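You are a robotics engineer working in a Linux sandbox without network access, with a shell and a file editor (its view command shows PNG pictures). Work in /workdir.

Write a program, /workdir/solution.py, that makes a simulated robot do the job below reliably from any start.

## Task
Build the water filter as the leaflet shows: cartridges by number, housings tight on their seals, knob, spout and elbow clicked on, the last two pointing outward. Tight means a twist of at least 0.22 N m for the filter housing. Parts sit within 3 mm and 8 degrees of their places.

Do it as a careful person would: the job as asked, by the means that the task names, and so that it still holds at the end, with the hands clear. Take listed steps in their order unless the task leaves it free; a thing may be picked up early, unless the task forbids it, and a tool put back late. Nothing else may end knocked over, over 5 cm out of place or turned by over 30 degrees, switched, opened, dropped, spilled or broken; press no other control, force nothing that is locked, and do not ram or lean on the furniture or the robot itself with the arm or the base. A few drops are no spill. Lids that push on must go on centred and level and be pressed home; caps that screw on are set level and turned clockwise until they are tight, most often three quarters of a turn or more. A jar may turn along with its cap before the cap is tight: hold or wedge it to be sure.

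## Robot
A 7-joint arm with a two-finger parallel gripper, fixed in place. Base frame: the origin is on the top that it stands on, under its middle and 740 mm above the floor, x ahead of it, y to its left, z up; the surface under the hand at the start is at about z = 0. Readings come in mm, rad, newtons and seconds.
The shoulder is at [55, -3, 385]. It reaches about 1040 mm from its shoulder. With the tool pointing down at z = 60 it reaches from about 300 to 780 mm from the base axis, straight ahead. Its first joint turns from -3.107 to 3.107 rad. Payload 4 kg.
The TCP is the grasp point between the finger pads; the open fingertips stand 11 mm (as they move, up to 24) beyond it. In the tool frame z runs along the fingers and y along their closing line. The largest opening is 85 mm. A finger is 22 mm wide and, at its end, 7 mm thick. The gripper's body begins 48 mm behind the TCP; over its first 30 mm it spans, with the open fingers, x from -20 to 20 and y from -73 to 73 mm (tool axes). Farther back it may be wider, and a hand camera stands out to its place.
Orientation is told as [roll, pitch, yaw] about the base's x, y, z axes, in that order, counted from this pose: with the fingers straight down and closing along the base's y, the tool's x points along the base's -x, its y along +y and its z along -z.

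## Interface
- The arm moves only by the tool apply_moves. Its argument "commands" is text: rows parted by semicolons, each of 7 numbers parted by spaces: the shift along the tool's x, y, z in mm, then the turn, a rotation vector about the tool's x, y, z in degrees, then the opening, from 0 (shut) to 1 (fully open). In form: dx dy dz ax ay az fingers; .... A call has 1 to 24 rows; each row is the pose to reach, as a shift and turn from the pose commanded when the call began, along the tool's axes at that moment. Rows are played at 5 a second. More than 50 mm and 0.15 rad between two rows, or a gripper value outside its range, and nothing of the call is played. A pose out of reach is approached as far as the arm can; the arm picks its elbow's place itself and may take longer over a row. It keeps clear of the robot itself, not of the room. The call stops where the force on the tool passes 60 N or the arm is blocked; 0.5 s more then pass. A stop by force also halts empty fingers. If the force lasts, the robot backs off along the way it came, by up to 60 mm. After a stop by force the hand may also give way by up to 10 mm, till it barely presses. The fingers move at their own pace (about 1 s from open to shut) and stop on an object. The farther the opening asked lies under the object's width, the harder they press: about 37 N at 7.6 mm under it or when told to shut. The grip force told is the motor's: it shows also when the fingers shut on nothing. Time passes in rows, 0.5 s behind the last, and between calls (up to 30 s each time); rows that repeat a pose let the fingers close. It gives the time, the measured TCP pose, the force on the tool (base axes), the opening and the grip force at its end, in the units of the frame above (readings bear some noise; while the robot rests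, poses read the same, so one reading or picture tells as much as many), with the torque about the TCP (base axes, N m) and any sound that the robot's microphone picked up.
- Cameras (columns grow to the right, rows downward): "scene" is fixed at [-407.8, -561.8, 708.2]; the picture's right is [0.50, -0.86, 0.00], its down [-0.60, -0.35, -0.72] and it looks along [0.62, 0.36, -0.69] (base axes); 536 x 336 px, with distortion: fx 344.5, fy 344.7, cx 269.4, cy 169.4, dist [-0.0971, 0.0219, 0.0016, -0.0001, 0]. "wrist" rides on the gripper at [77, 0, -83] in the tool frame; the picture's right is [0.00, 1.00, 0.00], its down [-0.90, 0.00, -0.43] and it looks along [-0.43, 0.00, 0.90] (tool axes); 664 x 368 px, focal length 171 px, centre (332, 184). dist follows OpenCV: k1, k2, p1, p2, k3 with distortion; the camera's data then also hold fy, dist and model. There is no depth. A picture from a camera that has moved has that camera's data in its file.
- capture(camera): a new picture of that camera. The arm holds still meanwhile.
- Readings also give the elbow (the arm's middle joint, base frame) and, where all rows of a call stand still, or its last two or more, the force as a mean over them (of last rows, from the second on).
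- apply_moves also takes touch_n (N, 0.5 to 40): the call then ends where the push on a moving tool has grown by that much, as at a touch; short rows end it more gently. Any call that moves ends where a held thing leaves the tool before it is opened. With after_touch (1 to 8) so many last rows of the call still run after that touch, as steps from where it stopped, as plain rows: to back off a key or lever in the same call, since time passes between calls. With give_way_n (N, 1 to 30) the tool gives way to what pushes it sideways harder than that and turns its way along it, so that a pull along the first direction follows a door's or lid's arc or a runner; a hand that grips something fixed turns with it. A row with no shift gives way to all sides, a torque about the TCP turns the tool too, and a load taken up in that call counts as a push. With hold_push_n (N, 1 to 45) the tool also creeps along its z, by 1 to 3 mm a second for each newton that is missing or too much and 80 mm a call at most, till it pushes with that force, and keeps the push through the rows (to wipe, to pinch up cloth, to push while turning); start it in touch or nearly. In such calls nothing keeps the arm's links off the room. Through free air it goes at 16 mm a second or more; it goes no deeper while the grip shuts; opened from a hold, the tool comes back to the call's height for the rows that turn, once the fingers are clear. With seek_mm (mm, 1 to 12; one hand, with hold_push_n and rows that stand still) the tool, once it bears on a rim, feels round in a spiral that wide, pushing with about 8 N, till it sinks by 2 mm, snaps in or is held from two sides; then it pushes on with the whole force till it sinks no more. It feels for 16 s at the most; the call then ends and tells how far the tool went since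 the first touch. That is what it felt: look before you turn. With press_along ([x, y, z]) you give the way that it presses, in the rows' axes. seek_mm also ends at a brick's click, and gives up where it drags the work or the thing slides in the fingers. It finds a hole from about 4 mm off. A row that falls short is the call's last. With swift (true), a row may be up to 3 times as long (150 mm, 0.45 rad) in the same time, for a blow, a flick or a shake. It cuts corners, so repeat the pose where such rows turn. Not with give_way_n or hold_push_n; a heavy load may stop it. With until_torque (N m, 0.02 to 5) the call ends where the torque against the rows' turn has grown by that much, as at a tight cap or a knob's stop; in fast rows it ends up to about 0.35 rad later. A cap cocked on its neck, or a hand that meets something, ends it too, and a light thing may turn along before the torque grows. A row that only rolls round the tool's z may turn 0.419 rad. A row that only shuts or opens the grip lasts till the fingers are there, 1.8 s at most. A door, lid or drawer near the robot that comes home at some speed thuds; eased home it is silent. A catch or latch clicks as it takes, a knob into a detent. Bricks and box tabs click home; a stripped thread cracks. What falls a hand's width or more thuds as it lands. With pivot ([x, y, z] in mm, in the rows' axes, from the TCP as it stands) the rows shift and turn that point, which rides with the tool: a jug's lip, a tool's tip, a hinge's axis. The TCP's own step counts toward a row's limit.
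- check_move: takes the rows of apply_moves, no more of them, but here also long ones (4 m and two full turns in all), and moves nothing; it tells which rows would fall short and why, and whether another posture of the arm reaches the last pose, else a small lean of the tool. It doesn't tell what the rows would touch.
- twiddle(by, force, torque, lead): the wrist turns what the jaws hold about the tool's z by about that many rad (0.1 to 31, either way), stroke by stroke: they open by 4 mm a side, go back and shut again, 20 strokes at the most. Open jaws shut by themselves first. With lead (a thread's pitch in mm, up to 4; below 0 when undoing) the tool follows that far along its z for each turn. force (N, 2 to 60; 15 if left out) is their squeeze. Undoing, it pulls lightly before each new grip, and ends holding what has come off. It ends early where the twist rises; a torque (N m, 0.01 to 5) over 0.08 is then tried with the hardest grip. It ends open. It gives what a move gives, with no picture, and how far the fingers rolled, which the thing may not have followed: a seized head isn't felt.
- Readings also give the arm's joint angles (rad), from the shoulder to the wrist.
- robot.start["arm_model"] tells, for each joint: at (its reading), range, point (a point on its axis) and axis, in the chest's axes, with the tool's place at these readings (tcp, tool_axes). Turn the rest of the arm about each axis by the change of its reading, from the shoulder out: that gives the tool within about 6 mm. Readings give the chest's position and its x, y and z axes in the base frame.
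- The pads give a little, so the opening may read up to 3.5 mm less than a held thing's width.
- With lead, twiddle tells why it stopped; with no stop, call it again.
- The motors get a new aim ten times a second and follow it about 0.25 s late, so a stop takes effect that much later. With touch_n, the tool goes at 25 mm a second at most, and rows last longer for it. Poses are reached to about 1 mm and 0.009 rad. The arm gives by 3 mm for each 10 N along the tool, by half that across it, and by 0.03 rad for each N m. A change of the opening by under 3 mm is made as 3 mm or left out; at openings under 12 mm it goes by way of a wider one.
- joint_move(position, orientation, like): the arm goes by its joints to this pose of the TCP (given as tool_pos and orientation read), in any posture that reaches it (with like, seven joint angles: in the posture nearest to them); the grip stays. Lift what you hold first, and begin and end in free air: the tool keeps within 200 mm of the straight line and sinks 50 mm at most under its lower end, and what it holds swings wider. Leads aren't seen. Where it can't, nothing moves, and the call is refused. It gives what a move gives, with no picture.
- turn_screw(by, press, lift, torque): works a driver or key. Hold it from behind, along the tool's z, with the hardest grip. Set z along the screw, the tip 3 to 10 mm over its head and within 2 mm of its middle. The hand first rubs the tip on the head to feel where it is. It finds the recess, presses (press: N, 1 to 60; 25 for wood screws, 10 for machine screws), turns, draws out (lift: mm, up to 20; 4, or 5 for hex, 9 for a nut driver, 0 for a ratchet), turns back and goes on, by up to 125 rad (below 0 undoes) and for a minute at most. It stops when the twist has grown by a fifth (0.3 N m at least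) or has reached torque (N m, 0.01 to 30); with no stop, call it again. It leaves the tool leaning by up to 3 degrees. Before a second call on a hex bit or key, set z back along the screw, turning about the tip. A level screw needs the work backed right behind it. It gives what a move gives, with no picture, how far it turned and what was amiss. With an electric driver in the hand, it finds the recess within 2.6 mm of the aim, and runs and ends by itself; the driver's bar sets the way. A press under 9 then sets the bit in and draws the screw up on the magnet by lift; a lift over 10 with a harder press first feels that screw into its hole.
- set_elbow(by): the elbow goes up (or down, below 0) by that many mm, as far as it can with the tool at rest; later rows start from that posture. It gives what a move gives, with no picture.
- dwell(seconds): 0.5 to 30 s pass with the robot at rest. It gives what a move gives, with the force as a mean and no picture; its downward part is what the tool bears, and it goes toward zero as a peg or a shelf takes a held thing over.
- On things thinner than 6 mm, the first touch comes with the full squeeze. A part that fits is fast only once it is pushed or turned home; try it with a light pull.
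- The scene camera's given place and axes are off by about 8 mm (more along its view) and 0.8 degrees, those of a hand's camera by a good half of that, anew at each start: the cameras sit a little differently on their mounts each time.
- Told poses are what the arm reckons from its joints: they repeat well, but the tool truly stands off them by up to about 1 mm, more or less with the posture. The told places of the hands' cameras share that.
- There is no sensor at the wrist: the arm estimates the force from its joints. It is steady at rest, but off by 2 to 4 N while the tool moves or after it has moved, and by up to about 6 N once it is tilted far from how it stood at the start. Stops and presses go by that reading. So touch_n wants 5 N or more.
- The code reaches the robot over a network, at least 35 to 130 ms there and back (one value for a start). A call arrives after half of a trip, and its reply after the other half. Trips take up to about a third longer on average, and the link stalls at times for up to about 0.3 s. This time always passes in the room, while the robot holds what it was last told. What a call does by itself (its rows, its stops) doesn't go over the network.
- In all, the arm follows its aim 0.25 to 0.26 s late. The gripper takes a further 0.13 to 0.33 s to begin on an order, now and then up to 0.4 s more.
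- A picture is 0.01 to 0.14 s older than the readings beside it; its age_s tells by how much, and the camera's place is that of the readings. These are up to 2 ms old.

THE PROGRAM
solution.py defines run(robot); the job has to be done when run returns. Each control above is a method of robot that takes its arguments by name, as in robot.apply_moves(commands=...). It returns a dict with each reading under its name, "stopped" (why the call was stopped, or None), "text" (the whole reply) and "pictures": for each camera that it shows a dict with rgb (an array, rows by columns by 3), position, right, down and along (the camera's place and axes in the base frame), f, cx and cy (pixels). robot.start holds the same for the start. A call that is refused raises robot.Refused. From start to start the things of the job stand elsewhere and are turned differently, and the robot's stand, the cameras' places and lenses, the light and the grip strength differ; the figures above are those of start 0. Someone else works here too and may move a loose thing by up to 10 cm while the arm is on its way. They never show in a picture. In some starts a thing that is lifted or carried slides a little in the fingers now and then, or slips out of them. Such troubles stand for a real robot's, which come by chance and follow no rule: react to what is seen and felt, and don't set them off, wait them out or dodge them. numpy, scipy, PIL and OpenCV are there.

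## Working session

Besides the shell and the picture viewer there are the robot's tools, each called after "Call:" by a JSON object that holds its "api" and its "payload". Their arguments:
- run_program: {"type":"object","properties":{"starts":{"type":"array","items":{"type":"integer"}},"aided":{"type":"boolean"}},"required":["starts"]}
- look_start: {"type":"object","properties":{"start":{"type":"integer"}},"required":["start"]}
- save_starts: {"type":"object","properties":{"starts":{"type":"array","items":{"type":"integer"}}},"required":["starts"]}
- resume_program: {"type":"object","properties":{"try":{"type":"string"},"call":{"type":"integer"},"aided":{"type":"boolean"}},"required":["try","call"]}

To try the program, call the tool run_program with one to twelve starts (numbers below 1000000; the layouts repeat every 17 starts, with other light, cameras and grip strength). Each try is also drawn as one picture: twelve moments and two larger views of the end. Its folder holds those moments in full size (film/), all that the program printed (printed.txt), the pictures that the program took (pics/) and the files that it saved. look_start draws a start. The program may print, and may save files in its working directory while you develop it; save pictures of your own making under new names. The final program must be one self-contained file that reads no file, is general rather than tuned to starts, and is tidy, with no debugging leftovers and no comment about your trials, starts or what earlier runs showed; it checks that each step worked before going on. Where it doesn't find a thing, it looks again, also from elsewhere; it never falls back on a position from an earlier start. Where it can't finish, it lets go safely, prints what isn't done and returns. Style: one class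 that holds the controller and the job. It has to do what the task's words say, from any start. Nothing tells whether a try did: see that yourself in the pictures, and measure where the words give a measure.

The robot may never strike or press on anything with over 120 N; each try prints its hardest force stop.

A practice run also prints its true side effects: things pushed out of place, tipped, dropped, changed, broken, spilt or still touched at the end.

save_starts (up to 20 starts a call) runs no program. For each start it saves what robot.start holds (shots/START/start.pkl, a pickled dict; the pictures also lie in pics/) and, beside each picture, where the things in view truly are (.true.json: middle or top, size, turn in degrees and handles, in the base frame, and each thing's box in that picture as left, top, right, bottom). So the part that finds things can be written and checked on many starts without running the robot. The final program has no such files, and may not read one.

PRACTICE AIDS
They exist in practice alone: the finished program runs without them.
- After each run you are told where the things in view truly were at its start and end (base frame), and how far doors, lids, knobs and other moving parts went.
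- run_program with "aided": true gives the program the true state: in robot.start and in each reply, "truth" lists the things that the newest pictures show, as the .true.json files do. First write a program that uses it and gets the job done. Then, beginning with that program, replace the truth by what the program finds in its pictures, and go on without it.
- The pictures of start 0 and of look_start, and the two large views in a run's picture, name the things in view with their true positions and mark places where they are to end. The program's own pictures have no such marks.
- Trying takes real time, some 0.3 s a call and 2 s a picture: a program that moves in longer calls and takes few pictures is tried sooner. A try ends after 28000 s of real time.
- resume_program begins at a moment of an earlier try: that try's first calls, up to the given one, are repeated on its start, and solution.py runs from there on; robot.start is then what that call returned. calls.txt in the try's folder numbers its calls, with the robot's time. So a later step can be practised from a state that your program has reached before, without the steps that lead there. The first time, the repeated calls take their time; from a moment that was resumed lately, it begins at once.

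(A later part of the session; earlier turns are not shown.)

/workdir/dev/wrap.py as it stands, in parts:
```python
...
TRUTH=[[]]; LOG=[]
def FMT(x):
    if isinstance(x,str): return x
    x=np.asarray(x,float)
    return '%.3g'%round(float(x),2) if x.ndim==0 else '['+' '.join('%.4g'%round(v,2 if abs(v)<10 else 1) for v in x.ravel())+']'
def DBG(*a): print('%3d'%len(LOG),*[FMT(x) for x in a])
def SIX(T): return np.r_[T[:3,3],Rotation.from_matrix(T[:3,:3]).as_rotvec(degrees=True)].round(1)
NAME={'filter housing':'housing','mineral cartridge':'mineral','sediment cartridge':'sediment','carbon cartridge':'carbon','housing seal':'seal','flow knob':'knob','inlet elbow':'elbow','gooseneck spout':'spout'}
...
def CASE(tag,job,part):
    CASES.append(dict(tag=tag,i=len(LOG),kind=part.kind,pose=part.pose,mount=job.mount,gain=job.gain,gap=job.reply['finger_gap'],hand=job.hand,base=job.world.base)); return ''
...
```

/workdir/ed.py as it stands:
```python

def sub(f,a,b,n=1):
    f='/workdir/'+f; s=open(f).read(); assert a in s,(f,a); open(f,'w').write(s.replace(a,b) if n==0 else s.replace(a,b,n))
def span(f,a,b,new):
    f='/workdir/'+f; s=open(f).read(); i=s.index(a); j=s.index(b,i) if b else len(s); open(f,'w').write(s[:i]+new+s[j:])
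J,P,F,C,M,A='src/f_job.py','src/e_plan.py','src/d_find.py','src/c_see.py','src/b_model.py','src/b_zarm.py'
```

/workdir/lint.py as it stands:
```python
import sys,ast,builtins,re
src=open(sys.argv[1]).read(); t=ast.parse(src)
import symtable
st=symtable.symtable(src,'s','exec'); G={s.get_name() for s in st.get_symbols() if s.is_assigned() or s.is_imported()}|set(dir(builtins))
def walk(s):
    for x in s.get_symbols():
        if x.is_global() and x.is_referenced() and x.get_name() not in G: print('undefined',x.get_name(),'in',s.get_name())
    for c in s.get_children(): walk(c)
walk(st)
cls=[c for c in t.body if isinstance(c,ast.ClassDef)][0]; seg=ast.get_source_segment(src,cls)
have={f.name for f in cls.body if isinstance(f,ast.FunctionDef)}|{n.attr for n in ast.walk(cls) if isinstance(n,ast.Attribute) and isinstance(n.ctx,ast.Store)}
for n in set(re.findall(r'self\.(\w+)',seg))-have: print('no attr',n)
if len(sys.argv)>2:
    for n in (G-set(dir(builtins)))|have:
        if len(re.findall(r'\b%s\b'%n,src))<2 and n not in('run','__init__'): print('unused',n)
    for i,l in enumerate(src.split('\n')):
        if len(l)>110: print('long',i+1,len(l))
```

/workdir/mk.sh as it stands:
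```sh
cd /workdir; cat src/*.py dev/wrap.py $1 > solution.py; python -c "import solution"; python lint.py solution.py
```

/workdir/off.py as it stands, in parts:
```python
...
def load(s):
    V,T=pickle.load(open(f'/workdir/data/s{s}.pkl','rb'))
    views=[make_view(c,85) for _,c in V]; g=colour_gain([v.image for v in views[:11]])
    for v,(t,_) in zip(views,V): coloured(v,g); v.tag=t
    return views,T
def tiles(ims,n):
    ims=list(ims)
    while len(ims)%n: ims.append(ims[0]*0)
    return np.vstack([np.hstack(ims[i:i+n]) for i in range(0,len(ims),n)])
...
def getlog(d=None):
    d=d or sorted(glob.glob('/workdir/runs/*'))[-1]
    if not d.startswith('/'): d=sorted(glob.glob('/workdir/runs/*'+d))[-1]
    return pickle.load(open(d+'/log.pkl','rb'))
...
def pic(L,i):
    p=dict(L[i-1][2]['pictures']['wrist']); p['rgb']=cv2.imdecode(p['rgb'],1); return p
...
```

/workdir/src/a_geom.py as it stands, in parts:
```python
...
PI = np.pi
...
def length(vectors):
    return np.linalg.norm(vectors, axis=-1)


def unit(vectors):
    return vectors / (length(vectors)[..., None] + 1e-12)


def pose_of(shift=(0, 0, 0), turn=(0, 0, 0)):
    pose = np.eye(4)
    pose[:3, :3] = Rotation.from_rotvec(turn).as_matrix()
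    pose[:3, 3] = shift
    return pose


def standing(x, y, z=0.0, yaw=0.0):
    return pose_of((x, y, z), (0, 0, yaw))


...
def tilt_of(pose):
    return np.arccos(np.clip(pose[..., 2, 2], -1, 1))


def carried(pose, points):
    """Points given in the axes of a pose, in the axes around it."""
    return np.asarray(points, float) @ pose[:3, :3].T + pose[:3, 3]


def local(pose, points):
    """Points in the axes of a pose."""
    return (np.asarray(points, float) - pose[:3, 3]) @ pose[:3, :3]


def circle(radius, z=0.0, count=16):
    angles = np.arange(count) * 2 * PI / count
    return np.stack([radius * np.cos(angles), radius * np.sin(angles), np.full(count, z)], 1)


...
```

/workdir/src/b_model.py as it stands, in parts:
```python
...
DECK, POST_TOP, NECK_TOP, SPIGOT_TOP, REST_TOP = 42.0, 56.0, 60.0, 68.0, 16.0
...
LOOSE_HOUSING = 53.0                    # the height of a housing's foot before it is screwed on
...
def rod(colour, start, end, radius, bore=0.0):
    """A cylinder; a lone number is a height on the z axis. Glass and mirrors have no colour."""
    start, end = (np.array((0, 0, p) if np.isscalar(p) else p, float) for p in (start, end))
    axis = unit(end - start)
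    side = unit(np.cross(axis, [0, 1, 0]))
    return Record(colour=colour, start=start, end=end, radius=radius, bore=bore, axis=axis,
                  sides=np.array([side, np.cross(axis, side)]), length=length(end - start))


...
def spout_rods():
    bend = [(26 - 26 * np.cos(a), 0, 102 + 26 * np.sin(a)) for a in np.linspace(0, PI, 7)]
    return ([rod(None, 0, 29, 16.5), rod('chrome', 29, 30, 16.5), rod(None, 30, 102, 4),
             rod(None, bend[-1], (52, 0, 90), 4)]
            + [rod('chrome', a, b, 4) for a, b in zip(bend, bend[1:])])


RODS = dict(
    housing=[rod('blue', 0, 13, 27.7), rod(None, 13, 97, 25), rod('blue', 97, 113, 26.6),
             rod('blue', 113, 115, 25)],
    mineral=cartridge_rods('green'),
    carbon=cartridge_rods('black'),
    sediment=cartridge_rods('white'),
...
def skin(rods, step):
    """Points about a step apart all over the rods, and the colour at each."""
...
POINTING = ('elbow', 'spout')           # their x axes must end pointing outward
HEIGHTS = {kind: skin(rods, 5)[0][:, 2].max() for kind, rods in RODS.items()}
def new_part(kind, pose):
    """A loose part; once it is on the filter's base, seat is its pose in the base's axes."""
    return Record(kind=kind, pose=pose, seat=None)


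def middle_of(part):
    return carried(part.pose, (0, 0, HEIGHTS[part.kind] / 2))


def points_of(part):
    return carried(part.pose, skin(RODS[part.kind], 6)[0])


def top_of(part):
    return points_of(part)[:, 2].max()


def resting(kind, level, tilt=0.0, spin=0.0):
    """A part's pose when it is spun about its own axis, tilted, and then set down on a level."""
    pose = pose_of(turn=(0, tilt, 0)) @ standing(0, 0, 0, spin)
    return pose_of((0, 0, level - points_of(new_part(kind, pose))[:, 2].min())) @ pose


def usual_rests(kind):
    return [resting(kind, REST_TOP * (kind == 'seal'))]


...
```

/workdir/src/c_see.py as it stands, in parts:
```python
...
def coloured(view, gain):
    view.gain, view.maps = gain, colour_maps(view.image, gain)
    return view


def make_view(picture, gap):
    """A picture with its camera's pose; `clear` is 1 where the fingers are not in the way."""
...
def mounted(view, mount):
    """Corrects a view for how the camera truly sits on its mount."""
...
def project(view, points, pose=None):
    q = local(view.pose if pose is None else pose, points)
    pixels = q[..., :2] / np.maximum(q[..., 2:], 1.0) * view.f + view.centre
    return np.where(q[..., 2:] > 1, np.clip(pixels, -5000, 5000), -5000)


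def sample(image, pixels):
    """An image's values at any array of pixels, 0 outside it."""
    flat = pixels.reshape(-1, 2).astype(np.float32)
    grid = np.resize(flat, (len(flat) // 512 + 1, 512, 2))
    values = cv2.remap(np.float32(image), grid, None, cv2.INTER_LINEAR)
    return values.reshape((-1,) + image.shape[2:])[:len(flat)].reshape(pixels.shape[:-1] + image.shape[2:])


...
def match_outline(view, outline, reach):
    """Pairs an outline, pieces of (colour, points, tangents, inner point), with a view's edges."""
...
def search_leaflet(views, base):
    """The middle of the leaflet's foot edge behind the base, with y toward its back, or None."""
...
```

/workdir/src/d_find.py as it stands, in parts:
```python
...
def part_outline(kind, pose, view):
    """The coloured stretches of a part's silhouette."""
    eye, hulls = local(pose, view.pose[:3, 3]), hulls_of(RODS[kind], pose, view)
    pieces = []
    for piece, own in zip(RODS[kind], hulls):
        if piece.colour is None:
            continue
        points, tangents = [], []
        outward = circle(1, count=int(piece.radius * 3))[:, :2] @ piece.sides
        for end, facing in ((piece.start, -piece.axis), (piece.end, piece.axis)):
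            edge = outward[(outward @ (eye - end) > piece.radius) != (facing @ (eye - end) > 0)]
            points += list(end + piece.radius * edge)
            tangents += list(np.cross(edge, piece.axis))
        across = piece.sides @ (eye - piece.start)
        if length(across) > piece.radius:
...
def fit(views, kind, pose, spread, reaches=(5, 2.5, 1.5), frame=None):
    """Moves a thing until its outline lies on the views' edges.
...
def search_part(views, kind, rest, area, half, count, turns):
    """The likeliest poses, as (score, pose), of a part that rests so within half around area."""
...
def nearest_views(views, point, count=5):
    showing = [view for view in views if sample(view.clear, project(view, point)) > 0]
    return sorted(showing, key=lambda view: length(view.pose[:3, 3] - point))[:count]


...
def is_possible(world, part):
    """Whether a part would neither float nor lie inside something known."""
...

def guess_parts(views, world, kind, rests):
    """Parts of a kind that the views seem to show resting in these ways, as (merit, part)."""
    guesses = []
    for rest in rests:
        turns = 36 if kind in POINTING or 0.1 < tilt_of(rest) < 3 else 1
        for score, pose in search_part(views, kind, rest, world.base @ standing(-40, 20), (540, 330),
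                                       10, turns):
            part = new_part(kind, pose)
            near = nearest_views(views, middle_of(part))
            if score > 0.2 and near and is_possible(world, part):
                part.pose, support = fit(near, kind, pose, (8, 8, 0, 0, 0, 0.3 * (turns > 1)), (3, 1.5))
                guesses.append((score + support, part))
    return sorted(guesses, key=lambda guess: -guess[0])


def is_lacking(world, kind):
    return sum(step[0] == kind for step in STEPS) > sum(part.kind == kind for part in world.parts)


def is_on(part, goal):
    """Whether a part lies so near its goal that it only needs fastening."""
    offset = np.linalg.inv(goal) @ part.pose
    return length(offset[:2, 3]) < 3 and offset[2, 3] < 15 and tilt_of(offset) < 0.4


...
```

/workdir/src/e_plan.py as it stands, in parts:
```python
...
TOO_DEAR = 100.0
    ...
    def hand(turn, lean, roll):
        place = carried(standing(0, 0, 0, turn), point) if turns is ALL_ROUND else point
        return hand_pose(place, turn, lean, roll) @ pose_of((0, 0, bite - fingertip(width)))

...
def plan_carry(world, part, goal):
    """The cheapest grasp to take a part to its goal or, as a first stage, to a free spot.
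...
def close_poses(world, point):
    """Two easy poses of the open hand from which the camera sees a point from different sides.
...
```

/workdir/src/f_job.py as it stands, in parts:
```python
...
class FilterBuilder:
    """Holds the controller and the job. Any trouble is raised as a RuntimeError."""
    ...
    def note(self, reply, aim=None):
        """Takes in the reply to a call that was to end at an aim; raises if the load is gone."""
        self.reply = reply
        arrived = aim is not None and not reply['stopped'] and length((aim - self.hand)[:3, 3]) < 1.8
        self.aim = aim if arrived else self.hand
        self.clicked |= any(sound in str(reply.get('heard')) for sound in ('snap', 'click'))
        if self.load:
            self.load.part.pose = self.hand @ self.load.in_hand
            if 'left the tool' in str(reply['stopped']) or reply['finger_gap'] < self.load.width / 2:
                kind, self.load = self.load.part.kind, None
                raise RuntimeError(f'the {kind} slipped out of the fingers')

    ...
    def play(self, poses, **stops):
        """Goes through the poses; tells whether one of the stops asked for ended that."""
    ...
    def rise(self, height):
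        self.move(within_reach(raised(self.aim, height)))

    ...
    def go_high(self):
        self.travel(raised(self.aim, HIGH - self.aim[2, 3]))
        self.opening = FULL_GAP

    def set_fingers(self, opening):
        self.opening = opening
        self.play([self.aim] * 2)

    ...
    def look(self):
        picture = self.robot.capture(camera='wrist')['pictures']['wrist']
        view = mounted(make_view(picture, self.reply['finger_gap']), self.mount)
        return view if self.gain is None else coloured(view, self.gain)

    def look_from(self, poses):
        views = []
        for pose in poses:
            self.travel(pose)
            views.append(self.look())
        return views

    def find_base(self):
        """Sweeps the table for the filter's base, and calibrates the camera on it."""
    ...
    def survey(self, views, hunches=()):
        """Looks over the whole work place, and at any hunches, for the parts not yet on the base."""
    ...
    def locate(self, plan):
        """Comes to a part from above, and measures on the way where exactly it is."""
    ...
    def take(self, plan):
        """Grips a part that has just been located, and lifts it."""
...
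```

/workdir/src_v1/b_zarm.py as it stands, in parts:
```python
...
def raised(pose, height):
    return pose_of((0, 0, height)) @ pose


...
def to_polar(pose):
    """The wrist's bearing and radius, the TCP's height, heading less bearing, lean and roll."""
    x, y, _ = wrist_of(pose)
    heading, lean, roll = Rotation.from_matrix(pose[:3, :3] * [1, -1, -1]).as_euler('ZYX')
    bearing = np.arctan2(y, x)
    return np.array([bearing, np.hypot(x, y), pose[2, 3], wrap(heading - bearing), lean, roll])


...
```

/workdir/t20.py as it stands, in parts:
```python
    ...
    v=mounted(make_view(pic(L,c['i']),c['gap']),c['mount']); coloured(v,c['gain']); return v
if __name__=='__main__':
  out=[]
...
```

View /workdir/v/a.png

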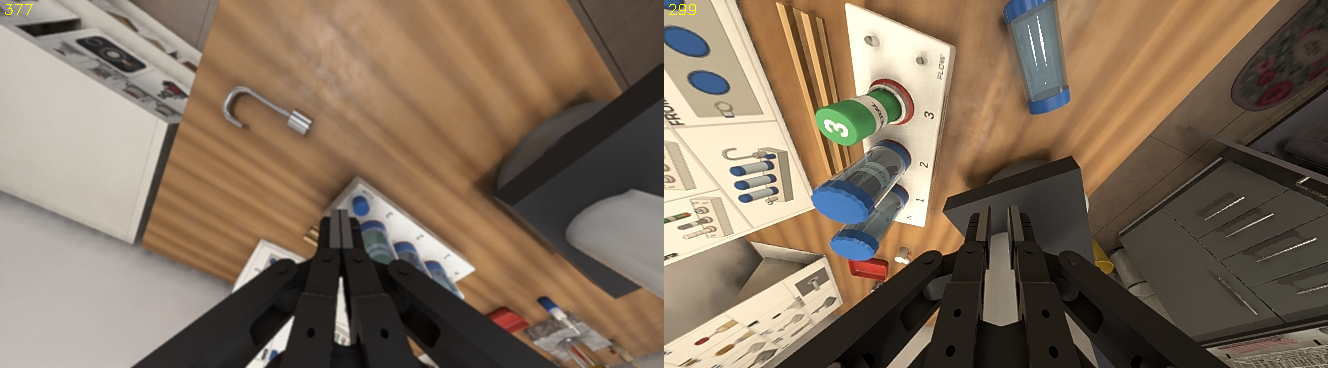

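```bash
cd /workdir && cp -r src src_v2 && cat > dev/x3.py <<'E'
def _build(self):
    rng=np.random.default_rng(int(abs(self.hand[0,3])*10))
    self.survey(self.find_base()); w=self.world
    order=[p for k in ('knob','elbow','spout','sediment','carbon','mineral','housing','seal') for p in w.parts if p.kind==k]
    for part in order:
        try:
            plan=plan_carry(w,part,raised(part.pose,1))
            if plan.cost>TOO_DEAR: continue
            self.locate(plan); self.take(plan); was=part.pose[:3,3].copy()
            h=rng.uniform(30,110); self.rise(h)
            a=rng.uniform(0,7); v=rng.choice([0,15,30])*np.array([np.cos(a),np.sin(a),0]) if part.kind!='seal' else 25*unit((w.base[:3,3]-was)*[1,1,0])
            self.opening=self.load.width+5; self.load=None
            self.play([pose_of(v*i)@self.aim for i in (0,1,2,3)])
            self.opening=85; self.go_high(); self.look()
            T=[t for t in TRUTH[0] if NAME.get(t['name'])==part.kind]; t=min(T,key=lambda t:length((t['centre']-was)[:2])) if T else None
            DBG('DROP',part.kind,h+35,length(v),t and FMT(t['centre']-was*[1,1,0]) or '?',t and t['tilt'] or 0)
            if t: part.pose=standing(*t['centre'][:2])
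        except self.troubles as e: DBG('TR',str(e)); self.load=None; self.set_fingers(85); self.rise(60)
    spots = [(x, y, 0) for y, way in ((-150, 1), (130, -1)) for x in (-420, -260, -90, 90, 240, 370)[::way]]
    DBG('SURVEY'); CASE('survey',self,order[0]); allT={}
    for p in sorted((overlook(spot, HIGH) for spot in carried(w.base, spots)), key=lambda pose: to_polar(pose)[0]):
        self.look_from([p]); allT.update({(t['name'],tuple(np.round(np.array(t['centre'])/8))):t for t in TRUTH[0]})
    for t in allT.values():
        if t['name'] in NAME and t['centre'][2]>0 and (t['tilt']>5 or 'seal' in t['name']):
            try:
                part=new_part(NAME[t['name']],pose_of(t['centre'])); CASE('close',self,part); DBG('CLOSE',part.kind,t['centre'],t['tilt'],t['yaw'])
                self.look_from(close_poses(w,np.array(t['centre'])+(0,0,20)))
            except self.troubles as e: DBG('TR',str(e))
FilterBuilder.build=_build
WATCH=lambda:0
E
./mk.sh dev/x3.py
```

```text
(no output)
```

Call:
{"api": "run_program", "payload": {"starts": [0,3,7,12], "aided": true}}

```text
start 0: the program ran to its end; ended at 451 s after 254 calls; force stops 0; side effects: none; picture: runs/026_start0/film.png
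truly, at the start (base frame, mm): water filter base middle [110.0, -240.0, 34.0], turned -130.0 degrees; housing seal middle [247.0, -303.0, 19.0], turned -142.0 degrees; sediment cartridge middle [339.0, -265.0, 50.0], turned -129.0 degrees; housing seal middle [176.0, -358.0, 19.0], turned -142.0 degrees; carbon cartridge middle [256.0, -44.0, 50.0], turned 142.0 degrees; housing seal middle [105.0, -413.0, 19.0], turned -142.0 degrees; mineral cartridge middle [369.0, -216.0, 50.0], turned 47.0 degrees; filter housing middle [-155.0, -346.0, 58.0], turned -48.0 degrees; filter housing middle [-21.0, -470.0, 58.0], turned -131.0 degrees; filter housing middle [52.0, -528.0, 58.0], turned -102.0 degrees; gooseneck spout middle [-95.0, -432.0, 65.0], turned 36.0 degrees; inlet elbow middle [399.0, -18.0, 18.0], turned 4.0 degrees; flow knob middle [305.0, -192.0, 13.0], turned -85.0 degrees; leaflet middle [280.0, -525.0, 133.0], turned -134.0 degrees; seal rest middle [176.0, -358.0, 8.0], turned -142.0 degrees
truly, at the end (base frame, mm): water filter base middle [110.0, -240.0, 34.0], turned -130.0 degrees; housing seal middle [239.0, -299.0, 19.0], turned -140.0 degrees; sediment cartridge middle [339.0, -266.0, 50.0], turned -127.0 degrees; housing seal middle [257.0, -369.0, 3.0], turned -94.0 degrees; carbon cartridge middle [263.0, -45.0, 50.0], turned 145.0 degrees; housing seal middle [112.0, -412.0, 19.0], turned -145.0 degrees; filter housing middle [-155.0, -345.0, 58.0], turned -48.0 degrees; filter housing middle [-21.0, -470.0, 58.0], turned -136.0 degrees; filter housing middle [53.0, -528.0, 58.0], turned -98.0 degrees; gooseneck spout middle [-112.0, -557.0, 12.0], turned -20.0 degrees; inlet elbow middle [399.0, -18.0, 18.0], turned 4.0 degrees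; flow knob middle [301.0, -192.0, 13.0], turned -89.0 degrees; seal rest middle [175.0, -358.0, 8.0], turned -142.0 degrees; leaflet middle [280.0, -525.0, 133.0], turned -134.0 degrees

start 3: the program ran to its end; ended at 488 s after 269 calls; force stops 0; side effects: wp housing0 on the floor; picture: runs/026_start3/film.png
truly, at the start (base frame, mm): water filter base middle [495.0, -75.0, 34.0], turned -47.0 degrees; housing seal middle [490.0, 79.0, 19.0], turned -44.0 degrees; sediment cartridge middle [363.0, 173.0, 50.0], turned 138.0 degrees; housing seal middle [555.0, 17.0, 19.0], turned -44.0 degrees; carbon cartridge middle [237.0, -69.0, 50.0], turned 146.0 degrees; housing seal middle [620.0, -45.0, 19.0], turned -44.0 degrees; mineral cartridge middle [353.0, 252.0, 50.0], turned 160.0 degrees; filter housing middle [509.0, -351.0, 58.0], turned 58.0 degrees; filter housing middle [691.0, -280.0, 58.0], turned -84.0 degrees; filter housing middle [753.0, -210.0, 58.0], turned -135.0 degrees; gooseneck spout middle [597.0, -457.0, 65.0], turned 74.0 degrees; inlet elbow middle [246.0, 45.0, 18.0], turned -53.0 degrees; flow knob middle [270.0, 178.0, 13.0], turned -46.0 degrees; seal rest middle [555.0, 17.0, 8.0], turned -44.0 degrees; leaflet middle [682.0, 110.0, 133.0], turned -49.0 degrees
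truly, at the end (base frame, mm): water filter base middle [495.0, -75.0, 34.0], turned -47.0 degrees; housing seal middle [499.0, 78.0, 19.0], turned -43.0 degrees; sediment cartridge middle [362.0, 173.0, 50.0], turned 141.0 degrees; housing seal middle [564.0, 15.0, 19.0], turned -44.0 degrees; carbon cartridge middle [320.0, 22.0, 17.0], turned -171.0 degrees; housing seal middle [616.0, -42.0, 19.0], turned -41.0 degrees; mineral cartridge middle [400.0, 224.0, 18.0], turned -120.0 degrees; filter housing middle [779.0, -271.0, 28.0], turned -84.0 degrees; filter housing middle [672.0, -141.0, 28.0], turned 43.0 degrees; gooseneck spout middle [596.0, -460.0, 65.0], turned 74.0 degrees; inlet elbow middle [178.0, 27.0, 11.0], turned 166.0 degrees; flow knob middle [269.0, 177.0, 13.0], turned -45.0 degrees

start 7: the program ran to its end; ended at 481 s after 270 calls; force stops 0; side effects: none; picture: runs/026_start7/film.png
truly, at the start (base frame, mm): water filter base middle [268.0, 264.0, 34.0], turned -103.0 degrees; housing seal middle [405.0, 304.0, 19.0], turned -90.0 degrees; sediment cartridge middle [275.0, 523.0, 50.0], turned -3.0 degrees; housing seal middle [405.0, 214.0, 19.0], turned -90.0 degrees; carbon cartridge middle [112.0, 491.0, 50.0], turned -161.0 degrees; housing seal middle [406.0, 124.0, 19.0], turned -90.0 degrees; mineral cartridge middle [396.0, 519.0, 50.0], turned 42.0 degrees; filter housing middle [189.0, 24.0, 58.0], turned 34.0 degrees; filter housing middle [303.0, -70.0, 58.0], turned 179.0 degrees; filter housing middle [389.0, -79.0, 58.0], turned 23.0 degrees; gooseneck spout middle [160.0, -111.0, 65.0], turned 102.0 degrees; inlet elbow middle [88.0, 565.0, 18.0], turned 82.0 degrees; flow knob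 middle [499.0, 575.0, 13.0], turned -41.0 degrees; seal rest middle [405.0, 214.0, 8.0], turned -90.0 degrees; new cartridge middle [220.0, 765.0, 41.0], turned -180.0 degrees
truly, at the end (base frame, mm): water filter base middle [268.0, 264.0, 34.0], turned -103.0 degrees; housing seal middle [416.0, 296.0, 19.0], turned -88.0 degrees; sediment cartridge middle [360.0, 516.0, 17.0], turned 20.0 degrees; housing seal middle [401.0, 227.0, 19.0], turned -104.0 degrees; carbon cartridge middle [59.0, 494.0, 18.0], turned -90.0 degrees; housing seal middle [398.0, 134.0, 19.0], turned -90.0 degrees; mineral cartridge middle [399.0, 581.0, 18.0], turned 4.0 degrees; filter housing middle [158.0, 37.0, 28.0], turned 33.0 degrees; filter housing middle [307.0, -71.0, 58.0], turned 176.0 degrees; filter housing middle [389.0, -79.0, 58.0], turned 24.0 degrees; inlet elbow middle [87.0, 571.0, 18.0], turned 83.0 degrees; flow knob middle [494.0, 574.0, 14.0], turned -128.0 degrees; scrap tray middle [350.0, 753.0, 11.0], turned -90.0 degrees; new cartridge middle [220.0, 765.0, 41.0], turned -180.0 degrees; leaflet middle [586.0, 250.0, 133.0], turned -90.0 degrees; seal rest middle [405.0, 214.0, 8.0], turned -90.0 degrees

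start 12: the program ran to its end; ended at 484 s after 264 calls; force stops 0; side effects: none; picture: runs/026_start12/film.png
truly, at the start (base frame, mm): water filter base middle [237.0, 357.0, 34.0], turned -85.0 degrees; housing seal middle [398.0, 349.0, 19.0], turned -86.0 degrees; sediment cartridge middle [280.0, 586.0, 50.0], turned -75.0 degrees; housing seal middle [405.0, 259.0, 19.0], turned -86.0 degrees; carbon cartridge middle [185.0, 603.0, 50.0], turned -75.0 degrees; housing seal middle [412.0, 170.0, 19.0], turned -86.0 degrees; mineral cartridge middle [399.0, 562.0, 50.0], turned 71.0 degrees; filter housing middle [190.0, 112.0, 58.0], turned -70.0 degrees; filter housing middle [312.0, 100.0, 58.0], turned -148.0 degrees; filter housing middle [416.0, 20.0, 58.0], turned -87.0 degrees; gooseneck spout middle [241.0, -29.0, 65.0], turned -45.0 degrees; inlet elbow middle [287.0, 729.0, 18.0], turned -38.0 degrees; flow knob middle [267.0, 666.0, 13.0], turned -145.0 degrees; leaflet middle [562.0, 337.0, 133.0], turned -88.0 degrees; seal rest middle [405.0, 259.0, 8.0], turned -86.0 degrees
truly, at the end (base frame, mm): water filter base middle [237.0, 357.0, 34.0], turned -85.0 degrees; housing seal middle [391.0, 357.0, 19.0], turned -86.0 degrees; sediment cartridge middle [280.0, 586.0, 50.0], turned -71.0 degrees; housing seal middle [400.0, 267.0, 19.0], turned -87.0 degrees; carbon cartridge middle [186.0, 604.0, 50.0], turned -75.0 degrees; mineral cartridge middle [399.0, 562.0, 50.0], turned 70.0 degrees; filter housing middle [266.0, 135.0, 28.0], turned -101.0 degrees; gooseneck spout middle [188.0, 86.0, 12.0], turned 63.0 degrees; inlet elbow middle [245.0, 712.0, 22.0], turned 23.0 degrees; flow knob middle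 [267.0, 666.0, 13.0], turned -139.0 degrees; new cartridge middle [220.0, 865.0, 41.0], turned -180.0 degrees; scrap tray middle [350.0, 853.0, 11.0], turned -90.0 degrees; spare tap body middle [270.0, 1093.0, 58.0], turned -180.0 degrees
```

```bash
cd /workdir && for s in 0 3 7 12; do echo "# $s"; grep -E "DROP|TR|CLOSE|SURVEY|Error" runs/026_start$s/o.txt | grep -v "DROP seal\|CLOSE seal" | cut -c1-100; done
```

```text
# 0
 80 DROP knob 133 15 [-2 -0.08 13] 0
 83 TR the elbow is not where it was
 98 DROP spout 120 0 [-2.41 -113.9 12] 93
110 DROP sediment 95.6 0 [-0.91 -0.6 50] 0
122 DROP carbon 104 0 [-1.1 0.78 50] 0
134 DROP mineral 68.3 0 [45.4 -49 18] 90
146 DROP housing 76.1 30 [0.31 -0.31 58] 0
158 DROP housing 130 15 [-0.09 -0.36 58] 0
170 DROP housing 77.4 30 [-0.51 1.44 58] 0
209 SURVEY
246 CLOSE mineral [415 -265 18] 90 43
250 CLOSE spout [-112 -557 12] 93 -20
# 3
 73 DROP knob 142 0 [-0.63 -0.51 13] 0
 86 DROP elbow 120 15 [-39.9 -39.5 11] 90
 98 DROP spout 93.5 15 [3.94 16.3 65] 0
111 DROP sediment 129 30 [-0.7 0.3 50] 0
123 DROP carbon 98.1 30 [75.2 92.3 17] 90
135 DROP mineral 111 30 [47.7 -28.7 18] 90
147 DROP housing 69.1 0 [-57.2 -70 58] 0
159 DROP housing 136 15 [88.9 8.22 28] 90
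171 DROP housing 103 30 [163.6 209.9 28] 90
210 SURVEY
243 CLOSE carbon [320 22 17] 90 -171
251 CLOSE mineral [400 224 18] 90 -120
256 CLOSE housing [779 -271 28] 90 -84
260 CLOSE housing [672 -141 28] 90 43
264 CLOSE elbow [178 27 11] 90 166
# 7
 67 DROP knob 119 30 [-1.74 1.44 14] 90
 79 DROP elbow 80.6 30 [-1.94 -1.06 18] 0
 92 DROP spout 88.3 30 [-14.9 76.1 23] 66
105 DROP sediment 120 0 [85 -7.2 18] 90
117 DROP carbon 70.1 15 [-52.3 2.36 18] 90
129 DROP mineral 87.1 15 [1.79 61.3 18] 90
141 DROP housing 138 0 [-41.4 4.35 28] 90
153 DROP housing 76.5 0 [1.55 -1.14 58] 0
165 DROP housing 98 0 [0.41 -0.8 58] 0
204 SURVEY
234 CLOSE sediment [360 516 17] 90 20
242 CLOSE carbon [59 494 18] 90 -90
250 CLOSE mineral [399 581 18] 90 4
254 CLOSE housing [158 37 28] 90 33
259 CLOSE spout [151 -64 23] 66 101
265 TR the arm did not get where it should
265 CLOSE knob [494 574 14] 90 -128
# 12
 79 DROP knob 80.6 0 [-0.84 0.12 13] 0
 91 DROP elbow 136 0 [-45.8 -7.06 22] 90
104 DROP spout 140 30 [-62.7 89.7 26] 100
116 DROP sediment 67.1 15 [-1.34 -0.57 50] 0
128 DROP carbon 71.7 0 [-1.43 -0.2 50] 0
140 DROP mineral 79 15 [-0.85 0.67 50] 0
152 DROP housing 139 0 [74.5 11.8 28] 90
155 TR the housing is not where it was
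169 DROP housing 114 15 [-0.44 -0.17 58] 0
208 SURVEY
244 CLOSE housing [266 135 28] 90 -101
250 CLOSE housing [385 85 28] 90 -98
254 CLOSE spout [188 86 12] 93 63
260 CLOSE elbow [245 712 22] 90 23
```

```bash
cd /workdir && cat > t31.py <<'E'
exec(open('off.py').read())
def cview(L,i,c):
    return coloured(mounted(make_view(pic(L,i),L[i-2][2]['finger_gap']),c['mount']),c['gain'])
def caps(L,i,n):
    return [j for j in range(i+1,len(L)+1) if L[j-1][0]=='capture'][:n]
if __name__=='__main__':
  ims=[]
  for s in (0,3,7,12):
    S,L=getlog(f'026_start{s}')
    for c in S['cases']:
        if c['tag']=='close' and c['kind']!='seal':
            for j in caps(L,c['i'],2):
                v=cview(L,j,c); p=c['pose'][:3,3]; uv=project(v,p); r=(75 if HEIGHTS[c['kind']]>50 else 35)*v.f/local(v.pose,p)[2]
                size=200; sc=size/2/r; M=np.array([[sc,0,size/2-sc*uv[0]],[0,sc,size/2-sc*uv[1]]])
                im=cv2.warpAffine(np.ascontiguousarray(v.image[:,:,::-1]),M,(size,size),flags=cv2.INTER_CUBIC); cv2.putText(im,f'{s} {j}',(3,14),0,.45,(0,255,255)); ims.append(im)
  cv2.imwrite('v/a.png',tiles(ims,8))
E
python t31.py; grep -B3 "TR " runs/026_start0/o.txt runs/026_start12/o.txt runs/026_start7/o.txt | cut -c1-170
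```

```text
runs/026_start0/o.txt- 78 HEARD thud
runs/026_start0/o.txt- 80 DROP knob 133 15 [-2 -0.08 13] 0
runs/026_start0/o.txt- 83 locate elbow 0.21 true [4.4 -2.6 0] tilt 0 yaw -4 
runs/026_start0/o.txt: 83 TR the elbow is not where it was
--
runs/026_start12/o.txt-150 HEARD thud
runs/026_start12/o.txt-152 DROP housing 139 0 [74.5 11.8 28] 90
runs/026_start12/o.txt-155 locate housing 0.15 true [-55.8 9.7 -29.5] tilt 90 
runs/026_start12/o.txt:155 TR the housing is not where it was
--
runs/026_start7/o.txt-254 CLOSE housing [158 37 28] 90 33
runs/026_start7/o.txt-259 CLOSE spout [151 -64 23] 66 101
runs/026_start7/o.txt-265 TEXT apply_moves ["out of reach, approached as far as the arm can: row 6 (row 6: the arm would meet the robot's body; short by 
runs/026_start7/o.txt:265 TR the arm did not get where it should
```

View /workdir/v/a.png

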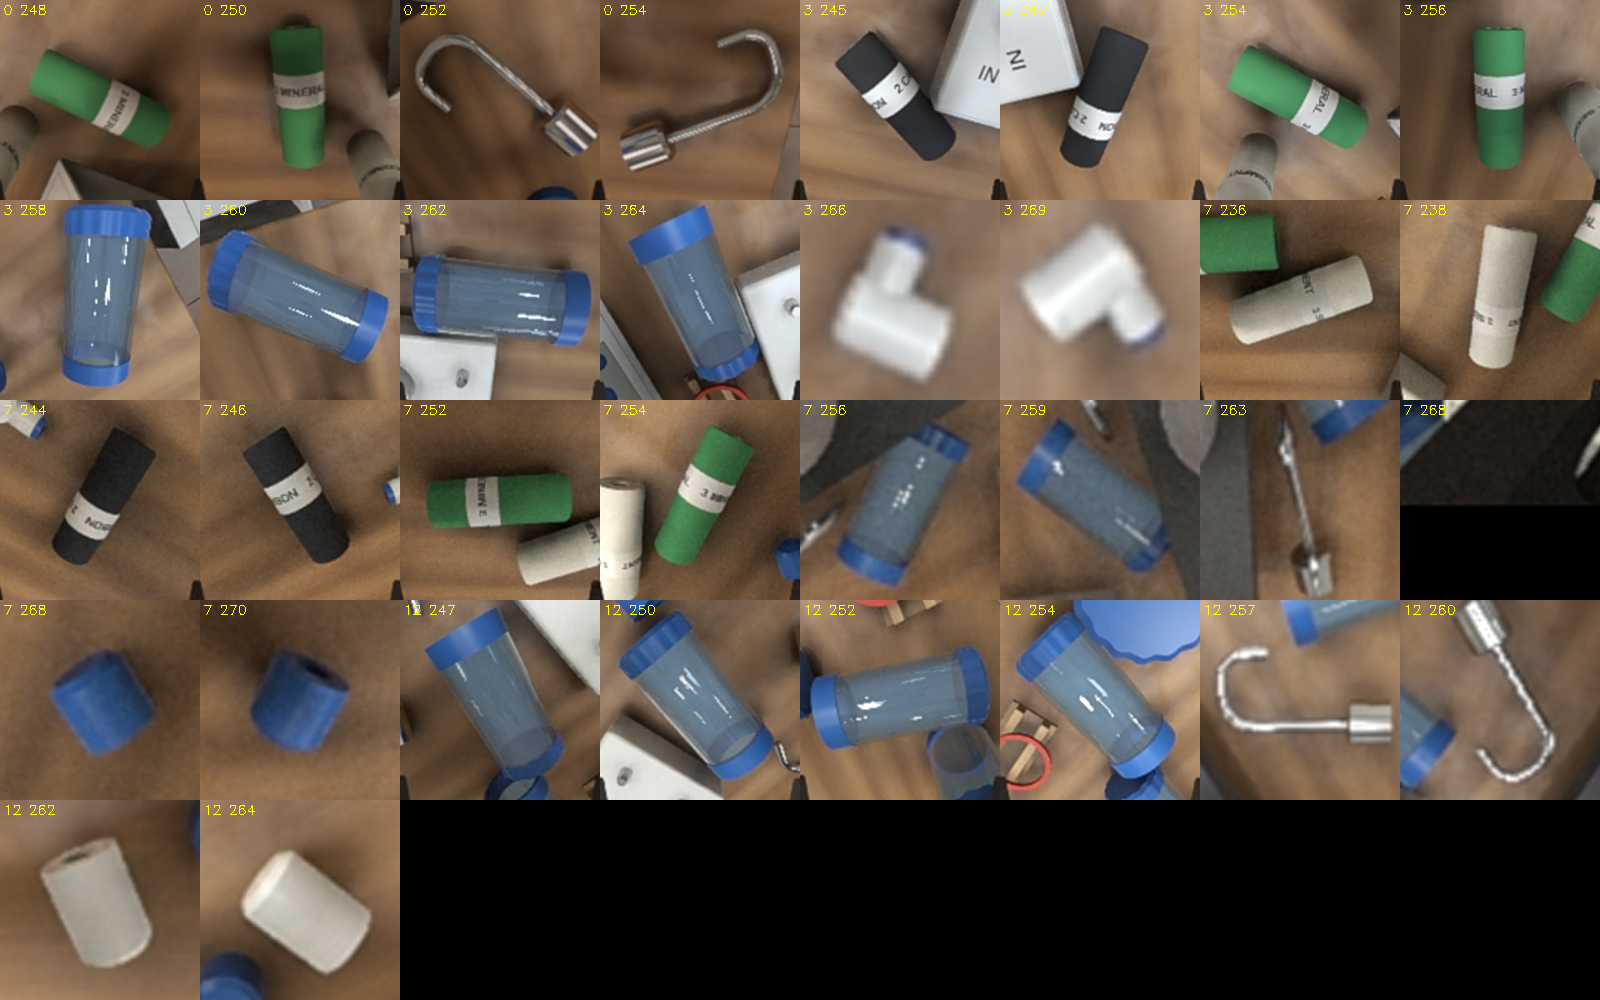

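```bash
cd /workdir && cat > /tmp/e.py <<'E'
exec(open('/workdir/ed.py').read())
span(M,'def usual_rests(kind):',None,'''def usual_rest(kind):
    return resting(kind, REST_TOP * (kind == 'seal'))


def odd_rests(kind):
    """How a part may have come to rest after it slipped or was moved."""
    if kind == 'seal':
        return [resting(kind, NECK_TOP)] + [resting(kind, level, tilt)
                                            for level in (0, DECK) for tilt in (0, 0.45, 0.9, 1.3)]
    tilt, spins = dict(spout=(1.65, (-PI / 2, PI / 2)), elbow=(PI / 2, (-1.38, 0, 1.38))).get(kind, (PI / 2, [0]))
    return ([resting(kind, LOOSE_HOUSING if kind == 'housing' else DECK)]
            + [resting(kind, level, tilt, spin) for level in (0, DECK) for spin in spins])


def is_lying(pose):
    return tilt_of(pose) > 1


def has_heading(kind, pose):
    """Whether a turn about the upright changes how a part looks."""
    return kind in POINTING or tilt_of(pose) > 0.3
''')
span(F,'def guess_parts(','def is_lacking(','''def guess_parts(views, world, kind, rests, around=None):
    """Parts of a kind that seem to rest in these ways, anywhere or around a point, as (merit, part)."""
    zone = (world.base @ standing(-40, 20), (540, 330), 10) if around is None else (standing(*around[:2]), (90, 90), 2)
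    guesses = []
    for rest in rests:
        headed = has_heading(kind, rest)
        for score, pose in search_part(views, kind, rest, *zone, 36 if headed else 1):
            part = new_part(kind, pose)
            near = nearest_views(views, middle_of(part))
            if score > 0.2 and near and is_possible(world, part):
                part.pose, support = fit(near, kind, pose, (8, 8, 0, 0, 0, 0.3 * headed), (3, 1.5))
                guesses.append((score + support, part))
    return sorted(guesses, key=lambda guess: -guess[0])


def refit(views, part):
    """The part as close views show it, resting as thought or else askew; and how much of it shows."""
    turn = 0.3 * has_heading(part.kind, part.pose)
    level = fit(views, part.kind, part.pose, (6, 6, 0, 0, 0, turn))
    askew = fit(views, part.kind, part.pose, (6, 6, 10, 0.3, 0.3, turn), (10, 6, 3, 1.5))
    differs = abs(top_of(new_part(part.kind, askew[0])) - top_of(part)) > 6
    pose, support = askew if differs and askew[1] > max(level[1] + 0.05, 0.6) else level
    return new_part(part.kind, pose), support


def best_reading(views, world, guess):
    """What close views of a guess show best of all the ways that such a part may rest there."""
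    rests = [usual_rest(guess.kind), *odd_rests(guess.kind)]
    others = [part for _, part in guess_parts(views, world, guess.kind, rests, middle_of(guess))]
    return max((refit(views, part) for part in [guess] + others[:3]), key=lambda reading: reading[1])


def hollowness(view, part, height):
    """How much darker than its rim the middle of a part's end face is, at this height on its axis."""
    def brightness(radius):
        return sample(view.image, project(view, carried(part.pose, circle(radius, height)))).max(1) + 10

    return np.median(brightness(RODS[part.kind][0].radius - 2)) / np.percentile(brightness(3.5), 70)


''')
sub(F,'''    return length(offset[:2, 3]) < 3 and offset[2, 3] < 15 and tilt_of(offset) < 0.4
''','''    limits = (7, 20, 0.6) if part.kind == 'seal' else (3, 10, 0.2)
    return np.less((length(offset[:2, 3]), offset[2, 3], tilt_of(offset)), limits).all()
''')
E
python /tmp/e.py; cat > t32.py <<'E'
exec(open('t31.py').read().split("if __name__")[0])
def world_of(S,L):
    c=[c for c in S['cases'] if c['tag']=='survey'][0]
    views=[cview(L,j,c) for j in caps(L,c['i'],12)]
    w=Record(base=c['base'],leaflet=None,parts=[],clutter=None,field=None,tried=[]); VERB[0]=0
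    w.leaflet=search_leaflet(views,w.base)
    return w,views
def cen(p): return carried(p.pose,(dict(elbow=8.5,spout=19.5).get(p.kind,0),0,HEIGHTS[p.kind]/2))
if __name__=='__main__':
  for s in (0,3,7,12):
    S,L=getlog(f'026_start{s}'); w,views=world_of(S,L)
    for c in S['cases']:
        if c['tag']=='close' and c['kind']!='seal':
            k=c['kind']; p=c['pose'][:3,3]; t0=time.time()
            U=guess_parts(views,w,k,[usual_rest(k)]); G=guess_parts(views,w,k,odd_rests(k)); t1=time.time()
            f=lambda G:' '.join('%.2f/%.0f'%(m,length(cen(q)-p)) for m,q in G)
            cv=[cview(L,j,c) for j in caps(L,c['i'],2)]
            near=[q for m,q in sorted(U+G,key=lambda g:-g[0]) if length((cen(q)-p)[:2])<50]
            out=''
            for g in near[:1]+near[-1:]:
                q,su=best_reading(cv,w,g); out+=' | %.2f d %s tilt %.0f'%(su,np.round(cen(q)-p),np.degrees(tilt_of(q.pose)))
            print(s,k,'U',f(U[:2]),'G',f(G[:4]),out,'t %.0f %.0f'%(t1-t0,time.time()-t1))
E
python t32.py
```

```text
0 mineral U 0.34/36 0.30/48 G 1.18/1 1.17/1 0.80/2 0.78/3  | 0.83 d [ 0. -0. -1.] tilt 90 | 0.83 d [ 0. -0. -1.] tilt 90 t 4 1
0 spout U 0.75/734 0.70/614 G 1.42/2 1.35/14 1.31/5 1.28/20  | 0.48 d [ 2. -1.  2.] tilt 95 | 0.49 d [ 4. -1.  2.] tilt 95 t 11 3
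3 carbon U 0.47/548 0.45/41 G 1.31/1 1.28/1 0.84/3 0.74/51  | 0.75 d [-1.  0. -0.] tilt 90 | 0.75 d [-1.  0. -0.] tilt 90 t 3 2
3 mineral U 0.39/37 G 1.45/1 1.44/1 0.90/3 0.82/52  | 0.86 d [-0.  0. -1.] tilt 90 | 0.86 d [-0.  0. -1.] tilt 90 t 3 1
3 housing U  G 1.62/1 1.59/0 1.55/167 1.53/168  | 0.74 d [-0.  0. -0.] tilt 90 | 0.75 d [-0.  0. -0.] tilt 90 t 5 2
3 housing U  G 1.62/168 1.59/169 1.55/2 1.53/0  | 0.73 d [-1. -1. -0.] tilt 90 | 0.73 d [-1. -1. -0.] tilt 90 t 4 2
3 elbow U 1.08/294 1.02/135 G 1.37/2 1.28/139 1.24/139 1.19/299  | 0.82 d [-1. -1.  3.] tilt 94 | 0.84 d [-1. -1.  3.] tilt 97 t 10 2
7 sediment U 0.34/263 0.33/371 G 1.57/1 1.52/1 0.97/4 0.77/56  | 0.91 d [-1.  0. -0.] tilt 90 | 0.91 d [-1.  0. -0.] tilt 90 t 4 1
7 carbon U 0.35/608 0.35/64 G 1.38/2 1.36/2 0.96/2 0.85/50  | 0.85 d [-0. -0. -1.] tilt 90 | 0.85 d [-0. -0. -1.] tilt 90 t 3 1
7 mineral U 0.43/45 G 1.46/1 1.44/1 0.92/4 0.79/50  | 0.73 d [-0.  0. -1.] tilt 90 | 0.73 d [-0.  0. -1.] tilt 90 t 3 1
7 housing U 1.42/186 1.41/260 G 1.36/1 1.33/1 0.75/10 0.71/8  | 0.76 d [ 1. -1. -2.] tilt 87 | 0.76 d [ 1. -1. -0.] tilt 90 t 5 2
7 spout U 0.73/634 0.71/815 G 0.63/926 0.62/598 0.60/641 0.60/593  | 0.69 d [ 11. -37.  43.] tilt 0 | 0.69 d [ 11. -37.  43.] tilt 0 t 10 2
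7 knob U 1.43/1 0.84/334 G 1.78/2 1.78/1 0.96/1 0.78/420  | 0.79 d [ 1. -0. -0.] tilt 90 | 0.69 d [ 1.  1. -0.] tilt 90 t 3 1
12 housing U 1.26/192 G 1.40/130 1.40/129 1.39/1 1.37/2  | 0.70 d [ 1.  0. -0.] tilt 90 | 0.70 d [ 1.  0. -0.] tilt 90 t 5 1
12 housing U 1.26/78 G 1.40/1 1.40/1 1.39/129 1.37/131  | 0.65 d [ 1.  0. -0.] tilt 90 | 0.64 d [ 1.  0. -0.] tilt 90 t 5 1
12 spout U 0.72/63 0.68/764 G 1.20/33 1.15/8 1.15/2 1.14/8  | 0.79 d [ 3.  4. 14.] tilt 103 | 0.72 d [ 20. -34. -44.] tilt 13 t 10 2
12 elbow U 1.08/5 0.91/660 G 1.59/3 1.51/3 0.95/661 0.89/540  | 0.98 d [ 1.  0. -1.] tilt 90 | 0.98 d [ 1.  0. -1.] tilt 90 t 11 2
```

```bash
cd /workdir && cat > /tmp/e.py <<'E'
exec(open('/workdir/ed.py').read())
span(M,"    tilt, spins = dict(spout","def is_lying",'''    ways = dict(spout=[(1.65, -PI / 2), (1.65, PI / 2), (1.15, 0)],
                elbow=[(PI / 2, -1.38), (PI / 2, 1.38), (PI / 2, 0)]).get(kind, [(PI / 2, 0)])
    return ([resting(kind, LOOSE_HOUSING if kind == 'housing' else DECK)]
            + [resting(kind, level, *way) for level in (0, DECK) for way in ways])


''')
span(M,"    return ([rod(None, 0, 29, 16.5)","RODS = dict",'''    pipe = [30, *bend, (52, 0, 90)]
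    return ([rod('chrome', 0, 29, 16.5), rod('chrome', 29, 30, 16.5)]
            + [rod('chrome', a, b, 4) for a, b in zip(pipe, pipe[1:])])


''')
sub(M,"Glass and mirrors have no colour.","Glass and labels have no colour.")
sub(F,'''    """The coloured stretches of a part's silhouette."""''','''    """The coloured stretches of a part's silhouette; upright chrome only mirrors the table."""''')
sub(F,"        if piece.colour is None:\n","        upright = abs(pose[2, :3] @ piece.axis) > 0.99 and piece.length > 2\n        if piece.colour is None or piece.colour == 'chrome' and upright:\n")
span(F,'def refit(views','def hollowness','''def best_reading(views, guesses):
    """The guess that close views bear out best, maybe askew, and how much of its outline shows."""
    kind = guesses[0].kind
    level = max((fit(views, kind, guess.pose, (6, 6, 0, 0, 0, 0.3 * has_heading(kind, guess.pose)))
                 for guess in guesses), key=lambda reading: reading[1])
    askew = fit(views, kind, level[0], (6, 6, 10, 0.3, 0.3, 0.3 * has_heading(kind, level[0])), (10, 6, 3, 1.5))
    level, askew = ((new_part(kind, pose), support) for pose, support in (level, askew))
    differs = abs(top_of(askew[0]) - top_of(level[0])) > 6
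    DBG('reading', kind, level[1], askew[1], SIX(np.linalg.inv(guesses[0].pose) @ askew[0].pose))
    return askew if differs and askew[1] > max(level[1] + 0.05, 0.6) else level


''')
sub('t32.py','q,su=best_reading(cv,w,g)','q,su=best_reading(cv,[g]+[p for _,p in guess_parts(cv,w,k,[usual_rest(k)]+odd_rests(k),middle_of(g))[:3]])')
E
python /tmp/e.py; python t32.py | grep -E "spout|elbow|knob|7 hous"
```

```text
Traceback (most recent call last):
  File "/workdir/t32.py", line 15, in <module>
    U=guess_parts(views,w,k,[usual_rest(k)]); G=guess_parts(views,w,k,odd_rests(k)); t1=time.time()
                                                ~~~~~~~~~~~^^^^^^^^^^^^^^^^^^^^^^^^
  File "/workdir/src/d_find.py", line 162, in guess_parts
    for score, pose in search_part(views, kind, rest, *zone, 36 if headed else 1):
                       ~~~~~~~~~~~^^^^^^^^^^^^^^^^^^^^^^^^^^^^^^^^^^^^^^^^^^^^^^^
  File "/workdir/src/d_find.py", line 122, in search_part
    score = sum(weight * layers[round(point[2] / layer), colour][i:i + len(grid), j:j + len(grid[0])]
ValueError: operands could not be broadcast together with shapes (541,331) (541,330) 
```

```bash
cd /workdir && cat > /tmp/e.py <<'E'
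exec(open('/workdir/ed.py').read())
span(M,"    pose = pose_of(turn=(0, tilt, 0)) @ standing","def usual_rest",'''    part = new_part(kind, pose_of(turn=(0, tilt, 0)) @ standing(0, 0, -HEIGHTS[kind] / 2, spin))
    return pose_of((0, 0, level - points_of(part)[:, 2].min())) @ part.pose


''')
E
python /tmp/e.py; python t32.py | grep -E "spout|elbow|knob|7 hous"
```

```text
0 spout U 0.75/734 0.70/614 G 1.30/2 0.80/7 0.80/39 0.66/21  | 0.44 d [ 1. -0.  2.] tilt 95 | 0.44 d [ 1. -0.  2.] tilt 95 t 15 2
3 elbow U 1.08/294 1.02/135 G 1.39/2 1.27/139 1.18/299 1.11/442  | 0.79 d [-1. -1.  0.] tilt 90 | 0.78 d [-1. -1.  0.] tilt 90 t 10 2
7 housing U 1.42/186 1.41/260 G 1.35/1 0.59/99 0.55/15 0.42/53  | 0.74 d [ 0. -1. -0.] tilt 90 | 0.75 d [ 0. -1. -0.] tilt 90 t 4 1
7 spout U 0.73/634 0.71/815 G 1.02/1 0.66/589 0.64/547 0.59/559  | 0.71 d [ 0. -1.  1.] tilt 66 | 0.71 d [ 0. -1.  1.] tilt 66 t 17 2
7 knob U 1.43/1 0.84/334 G 1.80/1 0.81/333 0.78/420 0.76/378  | 0.88 d [ 0.  0. -0.] tilt 90 | 0.66 d [ 0.  1. -0.] tilt 90 t 3 1
12 spout U 0.72/63 0.68/764 G 1.27/2 0.84/17 0.81/38 0.74/7  | 0.79 d [2. 1. 2.] tilt 95 | 0.79 d [2. 1. 2.] tilt 95 t 16 2
12 elbow U 1.08/5 0.91/660 G 1.58/3 0.96/661 0.89/540 0.85/503  | 0.98 d [ 1.  0. -1.] tilt 90 | 0.89 d [ 2.  1. -1.] tilt 90 t 9 2
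```

```bash
cd /workdir && cat > t33.py <<'E'
exec(open('t32.py').read().rsplit("if __name__",1)[0])
def over(v,k,pose,size=400,reach=2.5):
    P=carried(pose,skin(RODS[k],4)[0]); uv=project(v,P); c=(uv.max(0)+uv.min(0))/2; s=size/((uv.max(0)-uv.min(0)).max()*1.1+6)
    M=np.array([[s,0,size/2-s*c[0]],[0,s,size/2-s*c[1]]]); im=cv2.warpAffine(np.ascontiguousarray(v.image[:,:,::-1]),M,(size,size),flags=cv2.INTER_CUBIC)
    o=part_outline(k,pose,v); m=match_outline(v,o,reach)
    for pts,col in ((project(v,np.vstack([p[1] for p in o])),(0,0,255)),(m.pixels,(0,255,0))):
        for p in (pts-c)*s+size/2: cv2.circle(im,(int(round(p[0])),int(round(p[1]))),1,col,-1)
    return im
if __name__=='__main__':
  ims=[]
  for s in (0,12):
    S,L=getlog(f'026_start{s}'); w,views=world_of(S,L)
    for c in S['cases']:
        if c['tag']=='close' and c['kind']=='spout':
            cv=[cview(L,j,c) for j in caps(L,c['i'],2)]
            q,su=best_reading(cv,[p for _,p in guess_parts(cv,w,'spout',odd_rests('spout'),c['pose'][:3,3])[:3]])
            ims+=[over(v,'spout',q.pose,330) for v in cv][:2 if s==0 else 1]
  S,L=getlog('026_start0'); c=[c for c in S['cases'] if c['kind']=='elbow'][0]; v=cview(L,c['i'],c); ims.append(over(v,'elbow',c['pose'],330))
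  cv2.imwrite('v/a.png',tiles(ims,4))
E
python t33.py; grep elbow runs/026_start0/o.txt
```

```text
 62 examine elbow 0.68 0.68 [4.4 4.1 1.2 7.6 -8.1 -3.1] 
 62 doubt elbow 1.05 0.68 [-363.2 83.2 0] FALSE
 83 locate elbow 0.21 true [4.4 -2.6 0] tilt 0 yaw -4 
 83 TR the elbow is not where it was
```

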